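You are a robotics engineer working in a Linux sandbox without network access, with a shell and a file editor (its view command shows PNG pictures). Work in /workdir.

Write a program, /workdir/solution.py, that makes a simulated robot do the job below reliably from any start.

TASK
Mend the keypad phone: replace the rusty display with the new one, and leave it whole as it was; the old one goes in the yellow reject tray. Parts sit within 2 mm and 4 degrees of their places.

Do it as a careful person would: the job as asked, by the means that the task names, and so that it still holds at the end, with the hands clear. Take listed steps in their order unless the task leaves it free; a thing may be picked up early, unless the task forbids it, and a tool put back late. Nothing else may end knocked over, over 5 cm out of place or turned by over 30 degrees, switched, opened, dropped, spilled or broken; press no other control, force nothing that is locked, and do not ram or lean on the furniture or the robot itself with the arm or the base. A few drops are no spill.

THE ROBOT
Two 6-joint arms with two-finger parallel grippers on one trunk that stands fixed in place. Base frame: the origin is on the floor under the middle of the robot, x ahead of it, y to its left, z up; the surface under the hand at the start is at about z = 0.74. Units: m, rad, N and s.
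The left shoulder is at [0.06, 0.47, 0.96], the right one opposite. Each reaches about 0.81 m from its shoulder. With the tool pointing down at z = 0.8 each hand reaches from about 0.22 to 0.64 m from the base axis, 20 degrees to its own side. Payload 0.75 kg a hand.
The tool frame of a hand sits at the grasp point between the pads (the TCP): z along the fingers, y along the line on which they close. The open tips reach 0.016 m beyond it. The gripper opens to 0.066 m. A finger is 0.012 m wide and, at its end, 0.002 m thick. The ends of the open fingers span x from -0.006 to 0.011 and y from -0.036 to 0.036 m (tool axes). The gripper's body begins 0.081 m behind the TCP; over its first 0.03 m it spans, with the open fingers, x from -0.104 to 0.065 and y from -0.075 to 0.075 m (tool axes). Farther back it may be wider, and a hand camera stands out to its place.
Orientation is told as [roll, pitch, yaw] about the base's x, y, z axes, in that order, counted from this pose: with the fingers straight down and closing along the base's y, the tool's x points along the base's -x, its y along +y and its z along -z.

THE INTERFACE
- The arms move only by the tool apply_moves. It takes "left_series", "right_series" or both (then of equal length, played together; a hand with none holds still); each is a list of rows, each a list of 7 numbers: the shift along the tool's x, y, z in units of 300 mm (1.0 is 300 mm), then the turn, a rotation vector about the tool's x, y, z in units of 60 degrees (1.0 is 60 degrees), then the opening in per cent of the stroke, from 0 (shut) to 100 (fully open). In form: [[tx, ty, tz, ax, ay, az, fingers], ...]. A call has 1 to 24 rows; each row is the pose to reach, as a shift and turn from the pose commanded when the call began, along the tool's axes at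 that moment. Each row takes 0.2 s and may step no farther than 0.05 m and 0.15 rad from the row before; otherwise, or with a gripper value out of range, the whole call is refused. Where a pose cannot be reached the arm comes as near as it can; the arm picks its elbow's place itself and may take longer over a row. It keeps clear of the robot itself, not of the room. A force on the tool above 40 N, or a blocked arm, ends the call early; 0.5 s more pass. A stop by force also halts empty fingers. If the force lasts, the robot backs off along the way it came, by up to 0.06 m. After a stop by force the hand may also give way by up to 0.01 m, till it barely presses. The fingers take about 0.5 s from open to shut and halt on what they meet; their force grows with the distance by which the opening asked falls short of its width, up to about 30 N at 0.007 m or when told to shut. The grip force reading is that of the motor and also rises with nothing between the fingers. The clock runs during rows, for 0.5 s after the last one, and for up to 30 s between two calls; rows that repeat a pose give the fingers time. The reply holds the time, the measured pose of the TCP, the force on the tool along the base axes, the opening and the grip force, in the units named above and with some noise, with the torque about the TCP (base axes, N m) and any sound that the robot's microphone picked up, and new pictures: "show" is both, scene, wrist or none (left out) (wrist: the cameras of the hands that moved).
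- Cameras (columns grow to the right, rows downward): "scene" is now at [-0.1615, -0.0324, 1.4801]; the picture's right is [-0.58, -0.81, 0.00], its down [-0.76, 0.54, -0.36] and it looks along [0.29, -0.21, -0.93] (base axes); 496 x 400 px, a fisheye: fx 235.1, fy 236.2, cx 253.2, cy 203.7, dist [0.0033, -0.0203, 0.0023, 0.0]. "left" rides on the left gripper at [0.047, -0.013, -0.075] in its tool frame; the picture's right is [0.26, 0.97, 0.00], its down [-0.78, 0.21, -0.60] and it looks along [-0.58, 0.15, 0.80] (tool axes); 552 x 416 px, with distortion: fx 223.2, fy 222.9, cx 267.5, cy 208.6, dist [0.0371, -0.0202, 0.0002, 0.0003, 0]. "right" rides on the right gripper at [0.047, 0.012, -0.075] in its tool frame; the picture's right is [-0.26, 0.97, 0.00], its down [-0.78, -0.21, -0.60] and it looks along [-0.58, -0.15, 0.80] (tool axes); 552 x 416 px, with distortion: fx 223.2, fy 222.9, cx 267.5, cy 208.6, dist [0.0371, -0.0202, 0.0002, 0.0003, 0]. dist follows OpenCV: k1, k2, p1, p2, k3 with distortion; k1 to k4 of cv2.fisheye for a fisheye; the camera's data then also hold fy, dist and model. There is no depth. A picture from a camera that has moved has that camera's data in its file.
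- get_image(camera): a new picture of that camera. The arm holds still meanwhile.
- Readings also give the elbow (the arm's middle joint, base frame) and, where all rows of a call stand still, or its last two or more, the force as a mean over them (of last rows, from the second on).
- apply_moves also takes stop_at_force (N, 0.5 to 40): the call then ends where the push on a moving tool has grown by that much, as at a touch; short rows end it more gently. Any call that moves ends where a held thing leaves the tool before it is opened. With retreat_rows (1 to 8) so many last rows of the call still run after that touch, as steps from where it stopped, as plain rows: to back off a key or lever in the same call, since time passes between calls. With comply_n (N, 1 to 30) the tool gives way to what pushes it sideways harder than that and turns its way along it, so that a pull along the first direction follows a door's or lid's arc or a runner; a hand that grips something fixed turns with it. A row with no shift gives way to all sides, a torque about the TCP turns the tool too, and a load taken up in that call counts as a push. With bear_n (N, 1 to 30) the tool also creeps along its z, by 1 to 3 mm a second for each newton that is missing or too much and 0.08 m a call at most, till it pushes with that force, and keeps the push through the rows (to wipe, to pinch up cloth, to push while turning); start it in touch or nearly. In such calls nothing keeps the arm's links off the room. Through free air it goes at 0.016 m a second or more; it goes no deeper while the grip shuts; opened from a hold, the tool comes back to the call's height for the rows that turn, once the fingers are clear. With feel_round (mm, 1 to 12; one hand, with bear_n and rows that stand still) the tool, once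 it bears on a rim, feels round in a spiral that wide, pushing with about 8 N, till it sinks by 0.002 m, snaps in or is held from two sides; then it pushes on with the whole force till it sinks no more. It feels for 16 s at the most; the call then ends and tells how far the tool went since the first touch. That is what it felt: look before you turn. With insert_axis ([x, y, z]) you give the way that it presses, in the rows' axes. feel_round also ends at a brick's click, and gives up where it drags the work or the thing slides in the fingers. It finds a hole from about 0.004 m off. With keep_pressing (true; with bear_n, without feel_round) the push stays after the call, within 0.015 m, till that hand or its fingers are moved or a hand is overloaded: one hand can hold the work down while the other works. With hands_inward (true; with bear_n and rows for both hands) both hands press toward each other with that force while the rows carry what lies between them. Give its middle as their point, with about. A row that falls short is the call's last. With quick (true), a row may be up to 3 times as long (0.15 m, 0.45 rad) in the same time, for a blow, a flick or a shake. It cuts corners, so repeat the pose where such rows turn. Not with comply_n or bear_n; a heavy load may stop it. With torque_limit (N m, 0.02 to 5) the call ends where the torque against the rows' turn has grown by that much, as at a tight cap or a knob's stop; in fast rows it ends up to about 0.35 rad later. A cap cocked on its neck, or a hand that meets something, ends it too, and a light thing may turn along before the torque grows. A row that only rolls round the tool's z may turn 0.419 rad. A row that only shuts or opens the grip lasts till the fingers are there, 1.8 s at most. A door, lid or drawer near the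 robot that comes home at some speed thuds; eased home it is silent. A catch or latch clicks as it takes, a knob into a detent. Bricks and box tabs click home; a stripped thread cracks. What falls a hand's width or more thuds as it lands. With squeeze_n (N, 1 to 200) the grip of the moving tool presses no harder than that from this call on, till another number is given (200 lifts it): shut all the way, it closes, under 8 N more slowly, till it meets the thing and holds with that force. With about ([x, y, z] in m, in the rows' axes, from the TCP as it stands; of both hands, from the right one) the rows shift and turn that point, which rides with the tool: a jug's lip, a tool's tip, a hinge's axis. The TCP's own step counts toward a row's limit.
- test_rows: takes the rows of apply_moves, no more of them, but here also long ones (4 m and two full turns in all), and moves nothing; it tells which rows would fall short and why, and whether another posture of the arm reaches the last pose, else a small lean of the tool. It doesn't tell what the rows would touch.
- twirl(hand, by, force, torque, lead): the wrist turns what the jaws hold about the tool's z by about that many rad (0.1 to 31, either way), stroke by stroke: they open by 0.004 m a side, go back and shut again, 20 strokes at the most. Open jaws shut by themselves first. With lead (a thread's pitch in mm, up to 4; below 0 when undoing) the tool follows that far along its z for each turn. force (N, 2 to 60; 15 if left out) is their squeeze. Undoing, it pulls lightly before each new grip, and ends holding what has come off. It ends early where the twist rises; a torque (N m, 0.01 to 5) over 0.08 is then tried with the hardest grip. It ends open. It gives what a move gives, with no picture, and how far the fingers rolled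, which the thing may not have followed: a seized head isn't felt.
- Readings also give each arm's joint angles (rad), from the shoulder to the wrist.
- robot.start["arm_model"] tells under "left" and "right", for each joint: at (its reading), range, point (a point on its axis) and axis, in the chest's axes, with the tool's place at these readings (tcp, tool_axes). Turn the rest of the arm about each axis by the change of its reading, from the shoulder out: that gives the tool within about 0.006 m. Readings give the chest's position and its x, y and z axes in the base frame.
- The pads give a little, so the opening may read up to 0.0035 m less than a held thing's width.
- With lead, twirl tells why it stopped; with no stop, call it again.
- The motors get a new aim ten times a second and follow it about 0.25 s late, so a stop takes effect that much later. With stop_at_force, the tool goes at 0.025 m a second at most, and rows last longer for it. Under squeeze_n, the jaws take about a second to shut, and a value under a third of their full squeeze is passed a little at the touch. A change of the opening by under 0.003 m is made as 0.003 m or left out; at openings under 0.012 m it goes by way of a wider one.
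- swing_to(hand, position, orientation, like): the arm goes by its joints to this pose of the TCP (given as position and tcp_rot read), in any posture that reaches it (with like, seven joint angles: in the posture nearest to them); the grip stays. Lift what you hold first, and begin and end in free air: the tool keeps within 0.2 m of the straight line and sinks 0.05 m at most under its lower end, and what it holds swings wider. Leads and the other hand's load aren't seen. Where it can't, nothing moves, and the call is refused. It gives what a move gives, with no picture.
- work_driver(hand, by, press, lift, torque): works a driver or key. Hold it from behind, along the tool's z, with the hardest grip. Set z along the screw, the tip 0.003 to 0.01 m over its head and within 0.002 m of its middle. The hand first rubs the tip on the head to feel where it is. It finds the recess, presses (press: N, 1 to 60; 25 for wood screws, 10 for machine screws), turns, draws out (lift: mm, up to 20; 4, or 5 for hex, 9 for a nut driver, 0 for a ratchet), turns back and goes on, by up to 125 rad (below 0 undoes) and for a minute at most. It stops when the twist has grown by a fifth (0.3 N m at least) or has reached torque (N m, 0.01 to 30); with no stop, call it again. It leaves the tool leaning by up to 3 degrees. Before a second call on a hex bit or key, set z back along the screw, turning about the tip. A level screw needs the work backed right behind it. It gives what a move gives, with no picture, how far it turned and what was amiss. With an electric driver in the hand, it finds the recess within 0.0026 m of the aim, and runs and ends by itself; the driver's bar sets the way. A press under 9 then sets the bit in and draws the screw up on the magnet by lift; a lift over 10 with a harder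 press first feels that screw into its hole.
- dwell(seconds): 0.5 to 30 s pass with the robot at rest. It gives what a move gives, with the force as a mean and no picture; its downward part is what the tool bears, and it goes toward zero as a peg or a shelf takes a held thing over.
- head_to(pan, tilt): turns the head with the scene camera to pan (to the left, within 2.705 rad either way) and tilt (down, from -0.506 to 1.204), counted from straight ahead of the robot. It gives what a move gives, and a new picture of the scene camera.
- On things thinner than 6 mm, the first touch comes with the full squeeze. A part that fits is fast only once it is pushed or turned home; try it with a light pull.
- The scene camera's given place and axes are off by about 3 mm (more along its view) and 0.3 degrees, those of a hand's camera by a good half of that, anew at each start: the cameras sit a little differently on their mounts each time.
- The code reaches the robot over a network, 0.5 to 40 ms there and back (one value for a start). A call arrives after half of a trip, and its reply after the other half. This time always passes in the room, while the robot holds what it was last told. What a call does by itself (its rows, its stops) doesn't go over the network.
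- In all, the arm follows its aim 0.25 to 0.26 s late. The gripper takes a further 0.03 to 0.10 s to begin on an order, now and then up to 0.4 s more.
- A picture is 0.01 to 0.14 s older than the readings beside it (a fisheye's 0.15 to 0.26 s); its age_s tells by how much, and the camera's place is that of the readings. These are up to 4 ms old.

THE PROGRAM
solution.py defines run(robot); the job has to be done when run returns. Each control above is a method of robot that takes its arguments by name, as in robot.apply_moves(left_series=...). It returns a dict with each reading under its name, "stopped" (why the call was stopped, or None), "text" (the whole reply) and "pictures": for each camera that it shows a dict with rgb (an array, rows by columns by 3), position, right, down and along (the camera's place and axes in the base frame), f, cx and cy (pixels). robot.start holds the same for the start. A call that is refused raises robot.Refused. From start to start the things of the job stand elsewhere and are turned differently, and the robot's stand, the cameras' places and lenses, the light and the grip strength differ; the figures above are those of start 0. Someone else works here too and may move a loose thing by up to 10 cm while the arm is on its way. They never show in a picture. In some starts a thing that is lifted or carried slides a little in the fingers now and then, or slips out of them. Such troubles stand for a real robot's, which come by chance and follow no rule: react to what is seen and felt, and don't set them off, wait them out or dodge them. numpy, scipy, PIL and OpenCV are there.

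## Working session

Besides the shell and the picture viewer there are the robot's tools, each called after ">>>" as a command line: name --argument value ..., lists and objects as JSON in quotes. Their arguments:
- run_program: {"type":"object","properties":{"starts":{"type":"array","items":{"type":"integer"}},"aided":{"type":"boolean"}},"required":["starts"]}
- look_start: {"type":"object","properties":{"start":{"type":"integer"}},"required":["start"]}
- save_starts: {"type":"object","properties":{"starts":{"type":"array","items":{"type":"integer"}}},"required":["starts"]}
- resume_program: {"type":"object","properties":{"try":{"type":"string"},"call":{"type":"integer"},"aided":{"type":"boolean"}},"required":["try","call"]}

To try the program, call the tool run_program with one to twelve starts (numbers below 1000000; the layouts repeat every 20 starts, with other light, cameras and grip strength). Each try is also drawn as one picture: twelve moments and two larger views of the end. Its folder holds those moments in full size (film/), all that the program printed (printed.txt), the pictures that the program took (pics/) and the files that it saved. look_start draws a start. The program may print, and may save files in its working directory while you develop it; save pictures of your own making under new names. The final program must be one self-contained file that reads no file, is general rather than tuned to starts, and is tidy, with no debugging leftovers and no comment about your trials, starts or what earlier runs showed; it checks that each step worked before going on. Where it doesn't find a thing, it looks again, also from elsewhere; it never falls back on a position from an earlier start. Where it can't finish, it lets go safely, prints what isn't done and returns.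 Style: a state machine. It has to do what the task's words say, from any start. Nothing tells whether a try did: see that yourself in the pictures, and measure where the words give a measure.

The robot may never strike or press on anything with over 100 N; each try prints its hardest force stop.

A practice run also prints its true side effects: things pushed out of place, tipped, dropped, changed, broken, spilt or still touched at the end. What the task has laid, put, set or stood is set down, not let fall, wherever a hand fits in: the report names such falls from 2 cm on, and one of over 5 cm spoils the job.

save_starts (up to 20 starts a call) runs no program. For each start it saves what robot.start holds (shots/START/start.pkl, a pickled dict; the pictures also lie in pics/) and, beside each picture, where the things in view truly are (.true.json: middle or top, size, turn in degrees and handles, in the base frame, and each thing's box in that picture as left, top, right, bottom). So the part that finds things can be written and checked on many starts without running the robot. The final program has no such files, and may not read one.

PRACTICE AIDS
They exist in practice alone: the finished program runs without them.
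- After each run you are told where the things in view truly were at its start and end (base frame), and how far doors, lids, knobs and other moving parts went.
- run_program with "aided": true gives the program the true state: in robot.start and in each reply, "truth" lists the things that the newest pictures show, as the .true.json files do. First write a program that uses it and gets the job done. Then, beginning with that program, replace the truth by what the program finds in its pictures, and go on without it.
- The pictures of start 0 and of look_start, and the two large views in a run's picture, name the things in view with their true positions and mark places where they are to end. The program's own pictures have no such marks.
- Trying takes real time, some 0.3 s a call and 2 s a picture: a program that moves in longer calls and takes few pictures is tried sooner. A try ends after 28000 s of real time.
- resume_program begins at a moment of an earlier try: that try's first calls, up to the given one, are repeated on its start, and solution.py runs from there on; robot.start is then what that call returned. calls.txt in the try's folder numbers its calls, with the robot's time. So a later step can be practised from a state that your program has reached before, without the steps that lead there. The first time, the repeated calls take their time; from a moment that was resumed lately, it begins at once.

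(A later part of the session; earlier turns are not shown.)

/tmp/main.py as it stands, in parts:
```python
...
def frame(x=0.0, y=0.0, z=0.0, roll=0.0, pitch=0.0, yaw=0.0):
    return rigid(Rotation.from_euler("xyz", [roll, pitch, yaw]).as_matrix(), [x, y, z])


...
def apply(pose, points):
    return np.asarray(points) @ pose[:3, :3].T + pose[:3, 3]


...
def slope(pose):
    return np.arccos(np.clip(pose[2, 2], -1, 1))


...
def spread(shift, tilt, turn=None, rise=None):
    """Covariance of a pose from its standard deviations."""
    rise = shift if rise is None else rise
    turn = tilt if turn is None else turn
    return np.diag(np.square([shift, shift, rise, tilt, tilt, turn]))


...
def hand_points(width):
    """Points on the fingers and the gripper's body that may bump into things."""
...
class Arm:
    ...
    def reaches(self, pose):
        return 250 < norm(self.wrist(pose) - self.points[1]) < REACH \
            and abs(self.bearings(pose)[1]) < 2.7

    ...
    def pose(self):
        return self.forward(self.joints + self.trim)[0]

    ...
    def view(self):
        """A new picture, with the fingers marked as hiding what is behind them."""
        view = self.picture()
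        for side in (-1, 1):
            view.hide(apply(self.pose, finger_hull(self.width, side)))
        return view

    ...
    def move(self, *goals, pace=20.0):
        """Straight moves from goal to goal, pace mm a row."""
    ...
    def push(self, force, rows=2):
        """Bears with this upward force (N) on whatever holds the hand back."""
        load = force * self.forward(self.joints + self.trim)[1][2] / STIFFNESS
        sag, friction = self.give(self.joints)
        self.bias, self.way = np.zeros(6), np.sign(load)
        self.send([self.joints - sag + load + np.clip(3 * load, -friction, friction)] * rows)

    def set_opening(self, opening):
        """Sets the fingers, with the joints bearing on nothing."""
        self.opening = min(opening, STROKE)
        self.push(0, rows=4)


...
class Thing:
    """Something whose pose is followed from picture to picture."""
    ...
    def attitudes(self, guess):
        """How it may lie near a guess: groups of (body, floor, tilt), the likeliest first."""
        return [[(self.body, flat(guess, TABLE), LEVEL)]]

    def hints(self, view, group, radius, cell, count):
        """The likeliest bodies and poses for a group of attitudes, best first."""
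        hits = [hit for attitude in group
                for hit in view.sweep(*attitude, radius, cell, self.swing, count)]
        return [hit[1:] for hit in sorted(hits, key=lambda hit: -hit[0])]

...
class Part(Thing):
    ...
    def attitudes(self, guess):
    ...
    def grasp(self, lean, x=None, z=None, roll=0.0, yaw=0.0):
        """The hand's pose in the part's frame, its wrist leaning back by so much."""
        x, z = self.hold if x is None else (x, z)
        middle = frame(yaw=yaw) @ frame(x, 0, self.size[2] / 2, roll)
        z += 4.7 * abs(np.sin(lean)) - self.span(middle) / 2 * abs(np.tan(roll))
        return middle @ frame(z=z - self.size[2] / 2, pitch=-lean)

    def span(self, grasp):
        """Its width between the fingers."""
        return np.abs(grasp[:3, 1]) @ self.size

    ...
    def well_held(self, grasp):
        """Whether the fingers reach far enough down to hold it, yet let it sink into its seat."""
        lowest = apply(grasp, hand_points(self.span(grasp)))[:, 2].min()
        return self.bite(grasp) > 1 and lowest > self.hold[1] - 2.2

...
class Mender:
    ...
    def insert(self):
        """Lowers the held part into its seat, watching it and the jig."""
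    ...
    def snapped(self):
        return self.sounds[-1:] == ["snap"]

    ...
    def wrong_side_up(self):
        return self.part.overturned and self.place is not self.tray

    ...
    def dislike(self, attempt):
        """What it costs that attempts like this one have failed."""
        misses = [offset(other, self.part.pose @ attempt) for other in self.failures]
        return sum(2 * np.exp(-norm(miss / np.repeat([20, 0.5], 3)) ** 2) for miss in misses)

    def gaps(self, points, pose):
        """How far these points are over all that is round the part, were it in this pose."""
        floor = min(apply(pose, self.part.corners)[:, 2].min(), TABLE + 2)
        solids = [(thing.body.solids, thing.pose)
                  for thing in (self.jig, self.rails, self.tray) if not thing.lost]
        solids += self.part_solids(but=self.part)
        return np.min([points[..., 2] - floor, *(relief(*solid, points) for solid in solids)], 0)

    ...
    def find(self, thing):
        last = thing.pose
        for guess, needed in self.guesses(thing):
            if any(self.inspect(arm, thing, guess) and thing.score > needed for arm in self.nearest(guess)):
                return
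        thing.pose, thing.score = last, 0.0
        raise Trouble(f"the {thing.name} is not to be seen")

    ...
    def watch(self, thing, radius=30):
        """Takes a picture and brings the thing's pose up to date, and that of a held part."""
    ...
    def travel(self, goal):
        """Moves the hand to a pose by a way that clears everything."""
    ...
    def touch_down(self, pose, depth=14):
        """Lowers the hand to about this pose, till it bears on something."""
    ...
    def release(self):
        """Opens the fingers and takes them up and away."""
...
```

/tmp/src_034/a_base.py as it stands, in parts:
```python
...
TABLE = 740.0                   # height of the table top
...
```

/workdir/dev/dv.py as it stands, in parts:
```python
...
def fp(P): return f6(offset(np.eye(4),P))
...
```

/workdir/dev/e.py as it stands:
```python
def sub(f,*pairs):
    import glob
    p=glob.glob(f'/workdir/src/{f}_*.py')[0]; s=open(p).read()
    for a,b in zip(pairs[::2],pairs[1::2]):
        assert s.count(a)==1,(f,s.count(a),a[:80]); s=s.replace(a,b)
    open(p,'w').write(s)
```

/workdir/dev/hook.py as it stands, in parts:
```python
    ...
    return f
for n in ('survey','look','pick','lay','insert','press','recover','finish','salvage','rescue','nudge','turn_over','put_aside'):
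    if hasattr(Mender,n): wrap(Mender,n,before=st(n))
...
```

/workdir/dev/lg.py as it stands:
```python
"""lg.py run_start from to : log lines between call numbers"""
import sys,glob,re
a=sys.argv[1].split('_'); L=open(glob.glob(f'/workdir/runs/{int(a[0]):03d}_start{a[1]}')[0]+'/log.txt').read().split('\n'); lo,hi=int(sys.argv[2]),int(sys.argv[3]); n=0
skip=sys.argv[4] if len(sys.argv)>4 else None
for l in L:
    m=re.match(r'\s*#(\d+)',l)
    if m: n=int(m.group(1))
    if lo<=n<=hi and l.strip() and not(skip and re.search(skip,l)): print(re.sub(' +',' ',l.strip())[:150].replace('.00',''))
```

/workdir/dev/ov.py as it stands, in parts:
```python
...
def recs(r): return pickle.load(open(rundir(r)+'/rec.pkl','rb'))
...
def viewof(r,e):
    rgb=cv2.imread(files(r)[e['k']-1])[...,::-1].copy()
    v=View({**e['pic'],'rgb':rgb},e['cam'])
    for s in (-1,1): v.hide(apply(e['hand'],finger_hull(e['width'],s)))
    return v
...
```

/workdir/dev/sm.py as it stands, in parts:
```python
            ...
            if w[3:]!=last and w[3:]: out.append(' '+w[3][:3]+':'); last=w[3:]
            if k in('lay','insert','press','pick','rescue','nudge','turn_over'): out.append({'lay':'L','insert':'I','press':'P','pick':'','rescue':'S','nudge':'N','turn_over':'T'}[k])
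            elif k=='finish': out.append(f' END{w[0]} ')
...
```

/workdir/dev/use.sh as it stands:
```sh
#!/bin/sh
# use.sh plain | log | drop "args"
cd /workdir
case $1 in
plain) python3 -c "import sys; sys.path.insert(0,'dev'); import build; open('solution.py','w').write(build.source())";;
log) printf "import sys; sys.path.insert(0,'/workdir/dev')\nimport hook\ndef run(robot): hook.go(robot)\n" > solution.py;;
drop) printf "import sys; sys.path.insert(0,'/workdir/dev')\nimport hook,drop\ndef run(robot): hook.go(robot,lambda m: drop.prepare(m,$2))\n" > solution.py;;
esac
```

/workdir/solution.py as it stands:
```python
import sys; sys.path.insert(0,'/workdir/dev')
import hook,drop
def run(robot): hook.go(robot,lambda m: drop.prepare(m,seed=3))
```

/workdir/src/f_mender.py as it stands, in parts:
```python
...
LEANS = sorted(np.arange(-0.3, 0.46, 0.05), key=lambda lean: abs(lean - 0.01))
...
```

```bash
cd /workdir; n=$(grep "== insert chassis > jig" runs/035_start9/log.txt | tail -1 | cut -d' ' -f1 | cut -c2-); python3 dev/lg.py 35_9 $n $((n+75)) '^(steer|move|#\d+ (jig|chassis) ok)' | cut -c1-200; grep -E "seen|heard" runs/035_start9/log.txt | cut -c1-140 | tail -22
```

```text
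#763 == insert chassis > jig
move [-1.48 -0.32 -0.09 | -0 2 1] f [ 2.9 1. -1.4]
move [0.67 -1.41 -0.62 | 1 -1 4] f [-2.7 -2.1 1. ]
-- hover
#766 chassis ok 0.98/183/0.9 n1 [434.31 -214.95 794.14 | 3 -2 -14] T[ 436 -213] z793 y0 t1
#766 jig ok 1/60/0.8 n1 [432.97 -212.09 740.97 | 1 -4 -17] T[ 435 -210] z766 y0 t0
miss [1.61 -2.78 20.47 | 2 2 3]
move [-0.94 -0.11 0.51 | -2 2 3] f [1.2 0.2 1.5]
#768 chassis ok 1/183/0.9 n1 [431.51 -212.01 782.78 | 3 -1 -14] T[ 434 -210] z781 y0 t1
#768 jig ok 0.96/51/0.6 n1 [432.85 -212.15 740.87 | 1 -4 -17] T[ 435 -210] z766 y0 t0
miss [-1.16 0.16 9.22 | 2 3 4]
-- glide
#769 chassis ok 1/183/0.9 n1 [431.41 -212.11 782.57 | 4 -1 -13] T[ 433 -210] z781 y0 t1
#769 jig ok 0.96/51/0.6 n1 [432.83 -212.20 740.82 | 1 -5 -17] T[ 435 -210] z766 y0 t0
miss [-1.21 0.09 9.06 | 3 4 3]
steer [-0.12 0.57 -0.77 | -0 9 3] f [-2.6 -2.1 -0.2]
#771 chassis ok 1/183/0.9 n1 [432.39 -211.52 781.28 | -1 4 -13] T[ 434 -209] z779 y0 t1
#771 jig ok 1/80/0.7 n1 [432.84 -212.06 740.76 | 2 -3 -15] T[ 435 -210] z766 y0 t0
miss [-0.32 0.63 7.82 | -3 7 2]
steer [-0.23 0.44 0.44 | -5 8 1] f [-1.6 -1.1 1.2]
#773 chassis ok 1/183/0.9 n1 [432.35 -211.55 781.19 | -2 4 -13] T[ 434 -209] z779 y0 t1
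#773 jig ok 0.99/81/0.6 n1 [432.87 -212.07 740.79 | 3 -3 -15] T[ 435 -210] z766 y0 t0
miss [-0.41 0.62 7.70 | -5 7 1]
steer [-0.19 0.47 0.45 | -7 8 1] f [-0.7 -0.8 1.4]
#775 chassis ok 1/183/0.9 n1 [432.46 -211.55 781.11 | -3 5 -14] T[ 434 -209] z779 y0 t1
#775 jig ok 0.99/82/0.6 n1 [432.89 -212.06 740.79 | 3 -2 -15] T[ 435 -210] z766 y0 t0
miss [-0.35 0.62 7.62 | -6 7 1]
steer [-0.23 0.47 0.54 | -8 8 0] f [-0.5 -0.7 1.4]
#777 chassis ok 1/183/0.9 n1 [432.46 -211.55 781.01 | -4 5 -14] T[ 435 -209] z779 y0 t1
#777 jig ok 0.99/84/0.6 n1 [432.91 -212.04 740.77 | 3 -2 -15] T[ 435 -210] z766 y0 t0
miss [-0.38 0.62 7.54 | -7 7 1]
steer [-0.06 0.37 0.53 | -9 7 0] f [-0.3 0.1 0.8]
#779 chassis ok 1/183/0.9 n1 [432.68 -211.66 780.93 | -4 5 -14] T[ 435 -209] z779 y0 t1
#779 jig ok 0.99/77/0.6 n1 [432.94 -212.02 740.79 | 3 -2 -15] T[ 435 -210] z766 y0 t0
miss [-0.19 0.49 7.44 | -7 6 1]
steer [0.40 0.61 0.54 | -7 6 1] f [-1. -0.1 0.4]
#781 chassis ok 1/183/0.9 n1 [433.28 -211.52 779.53 | -4 3 -15] T[ 435 -209] z778 y0 t1
#781 jig ok 0.98/108/0.8 n1 [433 -211.83 740.71 | 4 -1 -15] T[ 435 -210] z766 y0 t0
miss [0.34 0.45 6.12 | -8 5 -0]
steer [0.71 -0.06 0.24 | -8 5 0] f [ 0. -0.3 1.3]
#783 chassis ok 1/184/0.9 n1 [433.11 -212.10 778.03 | -6 4 -15] T[ 435 -210] z776 y0 t1
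#783 jig ok 0.97/107/0.8 n1 [432.76 -212 740.74 | 3 -2 -14] T[ 435 -210] z766 y0 t0
miss [0.43 0.03 4.59 | -9 6 -1]
steer [0.95 0.23 0.23 | -9 6 -2] f [-2.8 -0.9 1.3]
#785 chassis ok 1/184/0.9 n1 [433.27 -211.90 776.86 | -5 3 -15] T[ 435 -210] z775 y0 t1
#785 jig ok 0.97/107/0.8 n1 [432.72 -211.90 740.82 | 3 -2 -14] T[ 435 -210] z766 y0 t0
miss [0.61 0.13 3.34 | -9 5 -1]
steer [0.78 -0.09 0.24 | -10 5 -3] f [ 1. -0.2 0.4]
#787 chassis ok 1/184/0.9 n1 [432.98 -212.18 776.62 | -7 4 -15] T[ 435 -210] z774 y0 t1
#787 jig ok 0.97/110/0.8 n1 [432.64 -211.99 740.85 | 3 -1 -14] T[ 435 -210] z766 y0 t0
miss [0.39 -0.07 3.07 | -10 5 -2]
steer [0.94 0.01 1.40 | -10 5 -3] f [-1. -0.4 1.8]
#789 chassis ok 1/184/0.9 n1 [433.14 -212.04 776.55 | -7 3 -15] T[ 435 -210] z774 y0 t1
#789 jig ok 0.97/108/0.8 n1 [432.67 -211.93 740.89 | 3 -1 -14] T[ 435 -210] z766 y0 t0
miss [0.50 0.02 2.96 | -10 4 -1]
steer [0.69 0.16 1.47 | -10 5 -3] f [-1.3 -0.5 2.3]
#791 chassis ok 1/184/0.9 n1 [433.44 -212.03 775.37 | -8 3 -16] T[ 435 -210] z773 y0 t1
#791 jig ok 0.97/107/0.8 n1 [432.89 -211.94 740.79 | 3 -0 -14] T[ 435 -210] z766 y0 t0
miss [0.57 0.03 1.88 | -11 4 -1]
steer [0.68 0.29 2.47 | -11 2 -2] f [-3.8 -2. 7.9]
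#793 chassis ok 1/184/0.9 n1 [433.73 -211.85 774.94 | -7 2 -15] T[ 436 -210] z773 y0 t1
#793 jig ok 0.97/106/0.8 n1 [433.03 -211.93 740.72 | 3 -0 -14] T[ 435 -210] z766 y0 t0
miss [0.71 0.19 1.52 | -10 2 -1]
push [-4] [421.88 -211.40 774.58 | 8 -13 -33] f [ 1.4 0.1 12.3]
#795 chassis ok 0.91/183/0.8 n1 [433.39 -211.87 774.69 | -6 -2 -16] T[ 435 -210] z772 y0 t1
#795 jig ok 0.97/105/0.8 n1 [432.83 -211.92 740.83 | 3 -1 -14] T[ 435 -210] z766 y0 t0
-- release
open 55.0 -> 55.0 [420.23 -212.62 773.29 | 4 -8 -32] f [-0.4 -0.4 -0.2]
move [0.71 -0.05 -0.47 | 0 -3 -3] f [ 0.2 -0.7 -3. ]
#797 == look chassis > jig
move [-0.28 1.47 1.42 | -1 -3 1] f [ 0.7 -0.2 -1.1]
#799 chassis ok 1/204/0.9 n5 [433.39 -213.48 773.97 | 12 -4 -21] T[ 435 -210] z774 y0 t0
#800 jig ok 1/257/0.9 n1 [433.48 -213.07 739.74 | 3 1 -18] T[ 435 -210] z766 y0 t0
seen chassis look [-0.13 -0.32 1.53 | 9 -5 -3] [0.5 2. ] True
#800 == press chassis > jig
open 0 -> 0.0 [408.36 -209.79 855.35 | -1 -5 -16] f [-0.5 0.1 0. ]
move [-1.02 -0.04 0.96 | 4 -3 -2] f [-2. -1.2 1.1]
#803 chassis ok 0.99/98/0.8 n1 [432.98 -212.18 774.59 | 13 -2 -20] T[ 435 -210] z774 y0 t0
-- touch_down
move [-0.67 -0.34 -0.05 | -2 1 4] f [-1.8 -1.4 1.4]
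steer [-0.29 0.09 0.56 | -1 1 4] f [-2.6 -1.6 1.3]
steer [-0.01 0.22 -0.02 | -1 1 4] f [-2. -0.9 0.7]
steer [0.17 0.44 -0.10 | -0 1 4] f [-2.6 -1.3 0.9]
steer [0.50 0.62 0.62 | 2 -3 6] f [ 0.4 1. -0.1]
steer [-0.33 -0.03 0.14 | 4 -5 5] f [1.3 0. 8.4]
## heard: snap
push [-10] [432.35 -211.70 779.75 | 19 -10 -16] f [ 3.9 2.7 13.1]
move [0.32 -0.11 -0.61 | -0 -1 -2] f [ 0.4 0. -2.2]
#811 == look chassis > jig
move [-1.17 0.37 -0.31 | 3 0 3] f [ 2.1 1.8 -1.1]
open 66.0 -> 65.8 [406.51 -211.60 853.01 | 3 1 -18] f [ 2.1 1.3 -1.1]
#814 chassis ok 1/204/0.9 n5 [433.24 -212.98 773.07 | 17 1 -22] T[ 435 -210] z773 y0 t0
#815 jig ok 0.99/267/0.9 n1 [433.39 -213.05 739.83 | 2 2 -18] T[ 435 -210] z766 y0 t0
seen chassis look [-0.20 0.13 0.54 | 15 -0 -4] [0.37 0.91] True
#815 == look battery > jig
move [-0.78 -1.44 0.47 | -0 3 0] f [ 3.4 -0.3 -0.3]
move [0.96 -0.12 0.78 | 0 -1 3] f [-0.3 -0.8 1.6]
#818 battery ok 0.97/118/0.9 n5 [403.20 -441.72 753.47 | 4 9 -4] T[ 406 -441] z755 y0 t0
#818 == pick battery > jig
plan right 0 [417.40 -212.83 777.56 | 2 2 -18]
open 42.0 -> 41.8 [387.77 -442.42 805.73 | -1 3 -12] f [ 0.2 -0.7 -0.8]
move [-0.39 -0.41 -0.36 | 2 -0 -3] f [-1.8 0.5 1.3]
#821 battery ok 0.97/118/0.9 n1 [403.47 -441.03 753.90 | 4 13 -3] T[ 406 -441] z755 y0 t0
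move [-2 -0.39 -1.14 | 1 4 1] f [-0.3 -0.7 1.9]
#823 battery ok 0.97/118/0.9 n1 [403.43 -440.94 754.31 | 3 9 -3] T[ 406 -441] z755 y0 t0
move [0.39 -0.39 0.16 | 1 -1 2] f [-1.3 -0.6 1.5]
#825 battery ok 0.97/118/0.9 n1 [403.42 -440.78 754.56 | 3 7 -3] T[ 406 -441] z755 y0 t0
steer [0.86 0.04 0.66 | 2 -1 2] f [-1.3 0. 1. ]
#827 battery ok 0.97/118/0.9 n1 [403.43 -440.72 754.41 | 2 6 -3] T[ 406 -441] z755 y0 t0
open 0 -> 33.0 [404.72 -440.91 756.92 | 5 4 -2] f [-0.1 -0.5 0.2]
#829 battery ok 0.99/97/0.8 n1 [403.63 -440.63 754.32 | 6 5 -2] T[ 407 -441] z755 y0 t0
-- lift
move [0.53 -0.60 -0.30 | -2 -2 1] f [-0.3 -0.9 -2.8]
move [-0.21 -0.05 0.04 | 2 -1 0] f [ 1.4 -0.2 -2.2]
#831 == insert battery > jig
move [-0.07 -0.14 -0.26 | 1 2 -4] f [ 0. 0.8 -2.8]
move [-1.75 -0.08 -0.37 | 2 -4 4] f [-2.3 -1.1 0.1]
open 42.0 -> 42.0 [413.11 -273.98 800.56 | 2 -4 -9] f [0.6 0.1 0.4]
DROP battery -61
PRINT battery to jig: let fall
#834 == recover battery > jig
-- release
open 42.0 -> 42.0 [413.11 -273.98 800.55 | 2 -4 -9] f [ 0.7 0.4 -0.2]
move [0.45 -0.03 -0.61 | -1 -3 0] f [-0.7 0.9 -1.7]
#837 == look battery > jig
move [-0.10 -0.14 -1.99 | -0 0 -0] f [ 3.3 1.8 -1.5]
  seen cover pick [-0.03 0.40 0.07 | 18 4 2] 0.96
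   ## heard: pop
  seen battery pick [0.08 -0.09 -0.12 | 10 4 -0] 0.97
  seen chassis pick [0.11 0.56 0.26 | -6 -2 -0] 0.88
   ## heard: pop
  seen board pick [-0.69 0.04 0.30 | -5 -5 -1] 0.52
  seen rusty display pick [-0.06 -0.00 0.09 | 3 1 -0] 1.00
  seen new display look [2.60 17.14 1.03 | -19 -4 6] [17.27  1.47] False
  seen new display look [0.34 0.22 -0.27 | -3 1 -0] [ 0.34 -0.18] True
  seen board look [-4.21 -15.42 3.33 | 50 -24 11] [15.99  5.69] False
  seen board look [0.11 -0.11 0.34 | -9 -4 -1] [0.16 0.75] True
  seen chassis look [-0.13 -0.32 1.53 | 9 -5 -3] [0.5 2. ] True
   ## heard: snap
  seen chassis look [-0.20 0.13 0.54 | 15 -0 -4] [0.37 0.91] True
  seen battery look [-0.01 0.03 -0.12 | 13 -2 2] [0.09 0.15] True
  seen cover look [6.43 -36.29 -10.73 | 901 33 64] [49.84  9.01] False
   ## heard: pop
   ## heard: snap
  seen cover look [-20.34 -42.38 -15.47 | 654 -11 -35] [49.67 -0.19] False
   ## heard: pop
```

```bash
cd /workdir; n=$(grep "== salvage cover > jig" runs/035_start9/log.txt | head -1 | cut -d' ' -f1 | cut -c2-); python3 dev/lg.py 35_9 $((n-3)) $((n+62)) '^(steer)' | cut -c1-170 | head -70; grep -B2 -A3 "push \[-4\]" runs/035_start9/log.txt | tail -14 | cut -c1-170
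```

```text
#930 cover NO 0/0 n0 T[ 442 -253] z740 y4 t51
#930 cover ok 0.99/186/0.9 n3 [439.95 -250.69 757.06 | 896 24 46] T[ 442 -253] z740 y4 t51
move [-1.47 -0.88 1.11 | -0 -1 -2] f [ 1.2 -0.8 0.7]
#932 cover ok 0.98/186/0.9 n1 [439.58 -249.54 758.86 | 901 30 47] T[ 442 -253] z740 y4 t51
#933 jig ok 0.98/102/0.9 n1 [433.66 -213.16 739.92 | 0 4 -16] T[ 435 -210] z766 y0 t0
seen cover look [6.43 -36.29 -10.73 | 901 33 64] [49.84 9.01] False
#933 == salvage cover > jig
#934 jig ok 0.98/102/0.9 n1 [433.65 -213.16 739.88 | 0 4 -16] T[ 435 -210] z766 y0 t0
#934 rails ok 1/48/0.7 n1 [401.99 -423.54 741.25 | 9 -1 19]
grasps 0
pushes 228 3.8 [70.03 21.14 4.69 | -901 -30 -47] [-92. -5. 0.] 3.8 [70.03 21.14 4.69 | -901 -30 -47] [-72. -4. 0.]
#934 == nudge cover > jig
open 0 -> 0.0 [412.66 -253.36 837.22 | -1 1 48] f [ 2.8 0.9 -0.5]
move [-0.18 0.35 1.56 | 3 -2 -1] f [-2.5 -2.2 -0.5]
#937 cover ok 1/105/0.9 n1 [439.64 -245.72 761.08 | 909 25 49] T[ 442 -253] z740 y4 t51
-- touch_down
move [-0.05 -0.64 0.18 | -1 2 2] f [0.5 0.5 1.3]
steer [-0.37 -0.32 -0.11 | -1 2 2] f [0.2 0.1 0.5]
steer [-0.40 0.09 -0.40 | -1 3 2] f [0.4 0.3 1.6]
steer [-0.20 0 -0.19 | -1 3 2] f [ 0.1 -0.3 1.6]
steer [-0.31 0.52 0.02 | -1 3 3] f [0.9 0.3 1.5]
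steer [-1.18 0.07 -1.36 | -3 7 3] f [-0.8 -0.1 1. ]
steer [-0.77 0.32 -0.06 | -1 5 3] f [0.5 0.5 0.7]
move [-0.67 0.15 -0.21 | -1 2 1] f [ 4.2 2. -1.2]
move [3.89 -1.42 1.81 | 4 -12 -5] f [ 6.8 2.1 -2. ]
## heard: pop
move [-0.77 -0.13 -0.73 | 0 2 -2] f [ 3.9 2.6 -1.7]
## heard: snap
move [-0.58 -0.25 -0.23 | -1 2 -1] f [ 3.9 1.7 -1.2]
move [-0.31 0.06 -0.54 | -0 2 -0] f [ 3.7 1.8 -1.8]
move [0.58 -0.69 -1.53 | 1 0 1] f [ 3.4 1.2 -1.4]
move [0.08 -0.22 0.05 | 0 0 0] f [ 3. 2.4 -1.3]
move [0.05 -0.81 -1.05 | 1 0 3] f [ 2.9 1. -2.6]
move [0.16 -0.69 -0.26 | 2 -1 4] f [ 2.5 2.1 -0.7]
move [-0.43 -0.89 -0.95 | 1 -2 5] f [ 1.3 1.1 -2.3]
move [-0.86 -0.76 -0.18 | -1 2 4] f [ 4.2 1.7 -1.2]
move [-0.67 -1.54 -0.98 | 0 2 5] f [ 2.8 1. -0.7]
move [0.24 0.69 0.69 | -1 -2 -3] f [ 0.7 0.3 -1.8]
#958 == look cover > jig
move [-0.05 0.02 0.63 | -4 -3 1] f [ 2. 1.5 -1.7]
open 66.0 -> 66.0 [334.73 -251.30 842.75 | -4 -3 55] f [ 1.7 1.7 -1.3]
#961 cover ok 0.93/186/0.9 n3 [412.73 -257.98 753.42 | 666 -24 -43] T[ 414 -257] z740 y-2 t37
move [0.77 -1.02 0.56 | 0 3 -3] f [-3.6 -1.2 0.8]
#963 cover ok 0.97/186/0.9 n3 [412.50 -255.67 754.16 | 655 -14 -51] T[ 414 -257] z740 y-2 t37
#964 jig ok 0.99/147/0.9 n1 [433.48 -213.61 739.94 | 1 2 -16] T[ 435 -210] z766 y0 t0
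seen cover look [-20.34 -42.38 -15.47 | 654 -11 -35] [49.67 -0.19] False
#964 == salvage cover > jig
#965 jig ok 0.99/147/0.9 n1 [433.48 -213.61 739.94 | 1 1 -16] T[ 435 -210] z766 y0 t0
#965 rails ok 0.99/96/0.9 n1 [401.54 -424.14 741.50 | 3 11 16]
grasps 7 3.7 b3.0 [-48 -0.86 4.98 | -300 0 0] 3.8 b4.0 [-48 -0.85 5 | -298 -248 37]
#965 == rescue cover > jig
open 63.34738765953106 -> 66.0 [388.81 -257.41 834.82 | 0 5 -53] f [-0.3 0.4 0.2]
move [-0.33 0.20 0.78 | -3 -1 -5] f [0.1 1.2 2. ]
#968 cover ok 0.97/186/0.9 n1 [410.33 -256.72 753.90 | 654 -6 -52] T[ 414 -257] z740 y-2 t37
move [0.73 -1.02 0.62 | -0 2 -3] f [-2.4 -0.2 0.4]
#970 cover ok 0.98/186/0.9 n1 [410.69 -256.77 753.94 | 655 -6 -53] T[ 414 -257] z740 y-2 t37
move [0.14 -0.04 -0.40 | 1 0 -1] f [-1.8 -1.1 0.9]
#972 cover ok 0.99/186/0.9 n1 [410.55 -256.43 754.47 | 655 -8 -52] T[ 414 -257] z740 y-2 t37
steer [-0.14 0.56 0.16 | 1 0 -1] f [-2.5 -1.1 1.4]
#974 cover ok 1/186/0.9 n1 [410.41 -256.79 754.65 | 655 -8 -51] T[ 414 -257] z740 y-2 t37
steer [0.49 0.05 -0.20 | 1 0 -2] f [-0.7 -1. 0.1]
#976 cover ok 0.99/186/0.9 n1 [410.57 -256.63 754.72 | 655 -8 -51] T[ 414 -257] z740 y-2 t37
## heard: pop
open 0 -> 51.2 [364.72 -255.70 759.99 | 360 -7 -59] f [ 0.4 -0.5 4.6]
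#978 cover ok 0.96/168/0.9 n8 [412.58 -256.16 755.73 | 649 -17 -89] T[ 416 -256] z741 y-4 t37
-- lift
move [1.20 -0.08 0.32 | 2 -4 -2] f [ 1.6 1.1 -2.6]
move [2.57 0.14 1.32 | 4 -5 1] f [ 1.8 0.3 -3.2]
#980 == put_aside cover > jig
aside rails [403.03 -505.17 756.24 | 3 11 16]
--
    #3096 jig ok 0.94/67/0.7 n1 [433.20 -212.49 741.13 | 2 -5 -17] T[ 435 -209] z766 y-1 t0
  miss [0.10 0.94 1.50 | 5 -14 21]
  push [-4] [413.64 -211.84 776.54 | -10 -15 0] f [ 1.6  0.6 13. ]
    #3098 cover ok 0.99/161/0.9 n1 [433.07 -211.52 772.36 | 9 -20 5] T[ 435 -209] z770 y1 t1
    #3098 jig ok 0.96/67/0.7 n1 [433.10 -212.50 741.16 | 2 -5 -17] T[ 435 -209] z766 y-1 t0
  -- lift
--
    #3164 jig ok 0.93/69/0.7 n1 [433.15 -212.40 741.12 | 1 -4 -17] T[ 435 -209] z766 y-1 t0
  miss [-0.01 0.92 1.24 | 14 -7 18]
  push [-4] [413.48 -211.73 776.38 | -4 -8 -4] f [ 0.9  0.9 10.8]
    #3166 cover ok 0.99/161/0.9 n1 [433.08 -211.43 772.11 | 16 -12 1] T[ 435 -209] z770 y1 t1
    #3166 jig ok 0.94/67/0.7 n1 [433.10 -212.46 741.14 | 2 -4 -17] T[ 435 -209] z766 y-1 t0
  -- lift
```

```bash
cd /workdir; python3 dev/lg.py 35_1 640 648 | cut -c1-150 | head -20; python3 dev/lg.py 35_9 461 473 | cut -c1-150 | head -24; python3 dev/ov.py x 35_1:647 35_3:331 35_9:470
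```

```text
#640 new display ok 0.99/187/0.9 n1 [321.62 -30.38 740.21 | 9 5 -52] T[321 -31] z740 y-1 t0
open 0 -> 36.7 [322.47 -30.45 742.61 | 1 -139 -54] f [ 0.5 1.8 -0.2]
#642 new display ok 0.99/148/0.9 n1 [321.85 -30.59 740.48 | 4 4 -54] T[322 -31] z740 y-1 t0
-- lift
move [-1.02 -2.47 -2.38 | -10 5 -1] f [ 0. 0.6 -2.2]
move [-1.46 1.93 2.26 | 6 3 3] f [ 1.4 2.8 -2.6]
#644 == insert new display > jig
move [-0.73 -0.37 0.81 | 0 -2 4] f [-0.2 -0.4 -2. ]
move [0.52 -1.61 -1.01 | 4 3 -2] f [-5.1 -5.1 0. ]
-- hover
#647 new display ok 0.95/148/0.9 n1 [510.33 -69.31 787.10 | 3 3 -47] T[510 -70] z787 y0 t0
#647 jig NO 0.29/130/0.2 n3 [488.29 -64.38 738.73 | -9 8 -47] T[485 -60] z766 y0 t0
#647 jig NO 0/0 n0 T[485 -60] z766 y0 t0
PRINT new display to jig: the jig is not where it was
#647 == recover new display > jig
-- lift
move [0.22 0.32 0.44 | -0 2 -1] f [ 1.9 1.9 -2.5]
move [-0.06 -0.26 -0.37 | 1 -0 -1] f [ 5.5 5.4 -1. ]
#461 == look rusty display > reject tray
move [-1.65 0.31 -0.57 | -1 4 0] f [ 2.5 0.9 -1.8]
#463 rusty display ok 0.92/166/0.9 n4 [436.41 -147.84 740.32 | 15 3 -17] T[ 437 -146] z740 y0 t0
move [1.71 -0.60 1.75 | 0 -3 1] f [-2.1 -2.6 0.7]
#465 rusty display ok 0.97/187/0.9 n9 [435.75 -147.06 741.19 | 10 -1 -15] T[ 437 -146] z740 y0 t0
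#465 == pick rusty display > reject tray
plan right 0 [355.46 -22.48 744 | 0 0 26]
open 45.0 -> 45.0 [425.07 -148.47 790.94 | -2 -1 -15] f [-0.8 -1.3 -1.7]
move [1.23 -0.34 0.60 | -4 -2 -1] f [-2.2 -1.6 0.8]
#468 rusty display ok 0.97/187/0.9 n1 [435.26 -146.82 741.55 | 11 0 -15] T[ 437 -146] z740 y0 t0
move [-1.88 0.25 -1.33 | -0 5 -3] f [-1. 0.4 0.9]
#470 rusty display ok 0.97/187/0.9 n1 [435.15 -146.80 741.88 | 14 1 -14] T[ 437 -146] z740 y0 t0
move [-0.47 0.98 2.55 | 1 2 -2] f [-6.3 -5.2 8.4]
#472 rusty display ok 0.97/187/0.9 n1 [435.26 -146.51 741.93 | 16 2 -13] T[ 437 -146] z740 y0 t0
PRINT rusty display to reject tray: the fingers do not get round it
#472 == recover rusty display > reject tray
-- release
open 45.0 -> 45.0 [434.70 -146.10 749.64 | 13 3 -18] f [-1.1 -0.9 0. ]
move [0.51 0.11 -0.53 | 1 0 -1] f [ 0.7 0.1 -2.2]
```

View /workdir/pics/v.png

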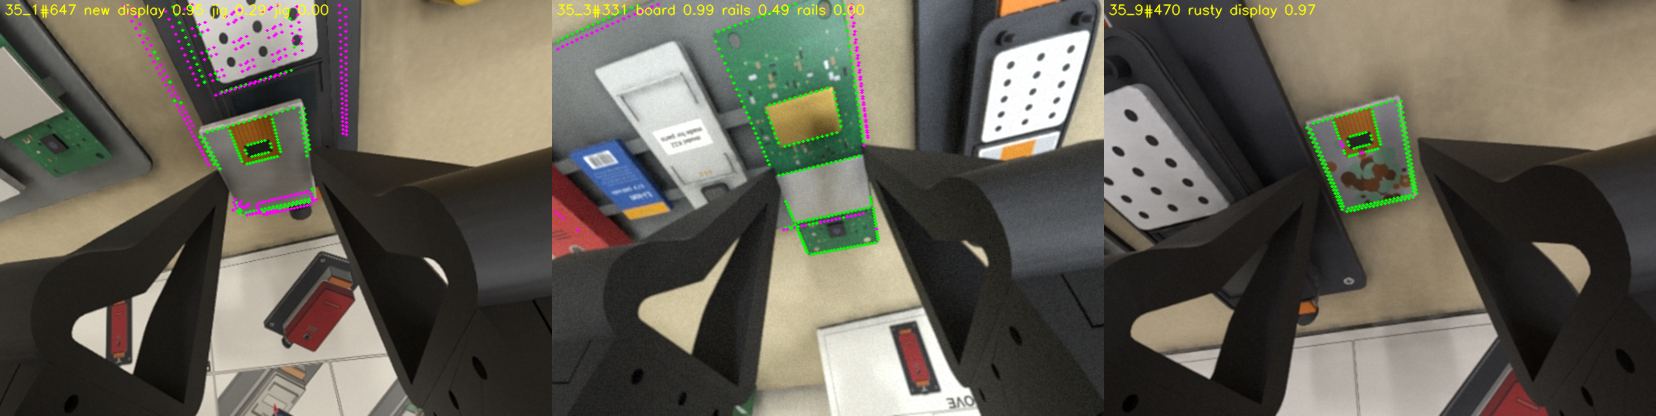

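```bash
cd /workdir; cat > /tmp/j.py <<'E'
import sys,time; sys.path.insert(0,'/workdir/dev')
from ov import *
for run,n,name,B in (('35_1',647,'jig',JIG),('35_3',331,'rails',RAILS)):
    R=recs(run); e=[e for e in R if e['n']==n and e['name']==name][-1]; v=viewof(run,e); t=Thing('t',B)
    last=[x for x in R if x['n']<n and x['name']==name and x['ok']][-1]; print(last['n'],last['side'],e['side'],fp(last['pose']))
    hs=t.hints(v,t.attitudes(last['pose'])[0],30 if B is JIG else 110,t.cell,4)
    for h in hs:
        f=v.fit(B,h[1],t.doubt,e['blockers'],10); print(n,fp(h[1]),'->',fp(f.pose),f'{f.score:.2f} {f.count} {f.firm:.2f}')
    fs=[v.fit(B,last['pose']@frame(x,y),t.doubt,e['blockers'],10) for x in (-14,-7,0,7,14) for y in (-14,-7,0,7,14)]
    for f in sorted(fs,key=lambda f:-f.score)[:4]: print('   ',fp(f.pose),f'{f.score:.2f} {f.count} {f.firm:.2f}')
E
python3 /tmp/j.py
```

```text
447 right right [488.84 -66.87 739.25 | -3 -3 -44]
647 [508.00 -60.16 740.00 | 0 0 -44] -> [508.45 -59.91 741.52 | 4 -39 -58] 0.41 232 0.22
647 [480.16 -92.91 740.00 | 0 0 -1544] -> [480.38 -92.09 739.74 | 6 29 -1527] 0.08 318 0.07
647 [461.49 -88.32 740.00 | 0 0 1516] -> [459.49 -88.18 738.08 | -2 -27 1527] 0.20 240 0.16
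647 [502.76 -93.89 740.00 | 0 0 1216] -> [504.15 -95.23 737.41 | -53 -15 1217] 0.08 343 0.07
    [486.44 -58.42 740.00 | 4 -8 -45] 0.69 172 0.62
    [493.91 -58.86 740.40 | 3 -21 -48] 0.54 192 0.37
    [481.41 -58.59 741.29 | -1 -64 -64] 0.50 151 0.32
    [501.59 -59.57 741.46 | 3 -43 -59] 0.43 211 0.20
313 right right [353.17 -363.67 740.59 | 5 2 -37]
331 [392.38 -365.12 740.00 | 0 0 -37] -> [393.19 -368.24 738.43 | 1 14 -37] 0.40 114 0.23
331 [457.53 -423.61 740.00 | 0 0 1055] -> [459.63 -422.98 739.37 | 11 -8 1052] 0.07 111 0.05
331 [340.30 -256.63 740.00 | 0 0 -1432] -> [340.39 -255.00 738.09 | 6 11 -1426] 0.20 82 0.17
331 [302.76 -361.81 740.00 | 0 0 -37] -> [302.07 -364.53 739.45 | 7 1 -46] 0.77 65 0.61
    [350.51 -366.96 741.64 | 0 -0 -47] 0.70 60 0.54
    [349.85 -366.89 738.34 | 68 2 -47] 0.69 68 0.47
    [348.31 -367.04 742.02 | 27 -16 -47] 0.63 59 0.41
    [348.32 -367.00 741.83 | 27 -19 -46] 0.61 59 0.38
```

```bash
cd /workdir/dev; python3 - <<'E'
from e import sub
sub('e','''        if fits[0].score < SURE:
            others = [view.fit(self.body, self.pose @ frame(x, y, yaw=yaw), cov + spread(2, 0.04),
                               blockers)
                      for x, y, yaw in [(0, 0, 0), (4, 0, 0), (-4, 0, 0), (0, 3, 0), (0, -3, 0),
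                                        (0, 0, 0.07), (0, 0, -0.07)]]
            fits += [fit for fit in others if fit.score > fits[0].score + 0.08]
''','''        for jumps, enough in ((SMALL_JUMPS, SURE), (WIDE_JUMPS, FOUND)):
            if max(fit.score for fit in fits) < enough:
                others = [view.fit(self.body, self.pose @ jump, cov + spread(2, 0.04), blockers)
                          for jump in jumps]
                fits += [fit for fit in others if fit.score > fits[0].score + 0.08]
''','''LEVEL = np.eye(4)
''','''LEVEL = np.eye(4)
# By how much a thing may have moved between two pictures.
SMALL_JUMPS = [LEVEL, *(frame(**{axis: sign * size}) for sign in (-1, 1)
                        for axis, size in (("x", 4), ("y", 3), ("yaw", 0.07)))]
WIDE_JUMPS = [frame(x, y) for x, y in product((-8, 0, 8), repeat=2) if x or y]
''')
sub('f','''        self.failures = []      # poses''','''        self.sprung = False     # a catch of the phone was heard to give
        self.failures = []      # poses''',
'''        return self.insert if part.well_held(inv(self.grip)) else self.put_aside
''','''        ready = part.well_held(inv(self.grip)) and not self.sprung
        return self.insert if ready else self.put_aside
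''',
'''        if part.slot is not None and not self.rails.lost:
''','''        if part.slot is not None and not self.rails.lost and self.roomy(self.rails.pose @ part.slot):
''',
'''        self.touch_down(self.goal @ inv(self.grip))
        self.release()
        return self.look
''','''        self.touch_down(self.goal @ inv(self.grip))
        self.release()
        return self.refasten if self.sprung else self.look
''',
'''        """Pushes the seated part home with the shut fingertips."""
        arm, part = self.arm, self.part
        lean = next((lean for lean in LEANS if arm.reaches(part.pose @ part.grasp(lean, 12, 0))), 0)
        arm.set_opening(0)
        for x in (0, -35, 12):
            spot = frame(x, 0, part.size[2], pitch=-lean)
            self.travel(frame(z=20) @ part.pose @ spot)
            self.watch(part)
            self.touch_down(part.pose @ spot)
            for force in (10, 14, 18, 22, 26):
                if not self.snapped():
                    arm.push(-force)
            arm.move(frame(z=20) @ arm.pose, pace=6)
            if self.snapped():
                return self.look
        return self.pick
''','''        """Pushes the seated part home; if it does not snap in, it is seated anew."""
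        return self.look if any(self.push_home(self.part, x) for x in (0, -35, 12)) else self.pick

    def refasten(self):
        """Pushes home what is in the phone already."""
        self.sprung = False
        top = next(part for part in self.stack if part in self.inside)
        self.find(top)
        self.push_home(top, -top.seat[0, 3])
        self.sounds.clear()
        return self.look
''',
'''        return aside < 1.5 and above < 1.8 + 1.5 * part.snaps
''','''        return aside < part.leeway and above < part.leeway + 0.2
''',
'''        return aside < 1.6 and above < part.sunk
''','''        return aside < part.leeway and above < part.sunk

    def push_home(self, part, x):
        """Presses on a part in the phone with the shut fingertips; tells whether it snapped in."""
        arm = self.arm
        spots = [frame(x, 0, part.size[2], pitch=-lean) for lean in LEANS]
        spot = next((spot for spot in spots if arm.reaches(part.pose @ spot)), spots[0])
        arm.set_opening(0)
        self.travel(frame(z=20) @ part.pose @ spot)
        self.watch(part)
        self.touch_down(part.pose @ spot)
        for force in (10, 14, 18, 22, 26):
            if not self.snapped():
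                arm.push(-force)
        arm.move(frame(z=20) @ arm.pose, pace=6)
        return self.snapped()
''',
'''        part, grasp = self.part, self.part.grasp(0)
        points = apply(grasp, hand_points(part.span(grasp) + part.play))
        points[:, 2] = np.maximum(points[:, 2], 1)
        return not self.wrong_side_up() and slope(part.pose) < 0.15 and self.dislike(grasp) < 3 \\
            and self.gaps(apply(part.pose, points), part.pose).min() > -2.5
''','''        part = self.part
        return not self.wrong_side_up() and slope(part.pose) < 0.15 \\
            and self.dislike(part.grasp(0)) < 3 and self.roomy(part.pose)

    def roomy(self, pose):
        """Whether there is room for the usual grasp, were the part in this pose."""
        part = self.part
        points = apply(part.grasp(0), hand_points(part.size[1] + part.play))
        points[:, 2] = np.maximum(points[:, 2], 1)
        return self.gaps(apply(pose, points), pose).min() > -2.5
''',
'''        self.inside.discard(part)
        self.sounds.clear()
''','''        self.inside.discard(part)
        if "pop" in self.sounds and self.place is self.jig:
            self.sprung = any(other.snaps for other in self.inside)
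        self.sounds.clear()
''')
sub('e','''        self.clear = TABLE''','''        self.leeway = 3.1 if snaps else 1.6             # how far off its seat it may seem to be
        self.clear = TABLE''')
E
cd ..; python3 dev/lg.py 35_1 300 305 | head -3 | cut -c1-100; grep -c . runs/035_start1/log.txt
```

```text
#302 chassis ok 1/204/0.9 n1 [353.26 173.19 738.71 | 10 -8 -160] T[352 171] z740 y-9 t0
move [-0.03 0.37 -0 | 4 1 -1] f [-1.3 1.6 0.4]
#304 chassis ok 0.96/204/0.8 n1 [353.09 172.78 738.87 | 13 -8 -160] T[352 171] z740 y-9 t0
2252
```

```bash
cd /workdir; sed -i "s/'turn_over','put_aside')/'turn_over','put_aside','refasten')/" dev/hook.py; sed -i "s/'nudge','turn_over'): out/'nudge','turn_over','refasten'): out/; s/'turn_over':'T'}/'turn_over':'T','refasten':'F'}/" dev/sm.py; python3 -c "
import sys; sys.path.insert(0,'dev'); import hook"; dev/use.sh drop "seed=4"
```

```text
(no output)
```

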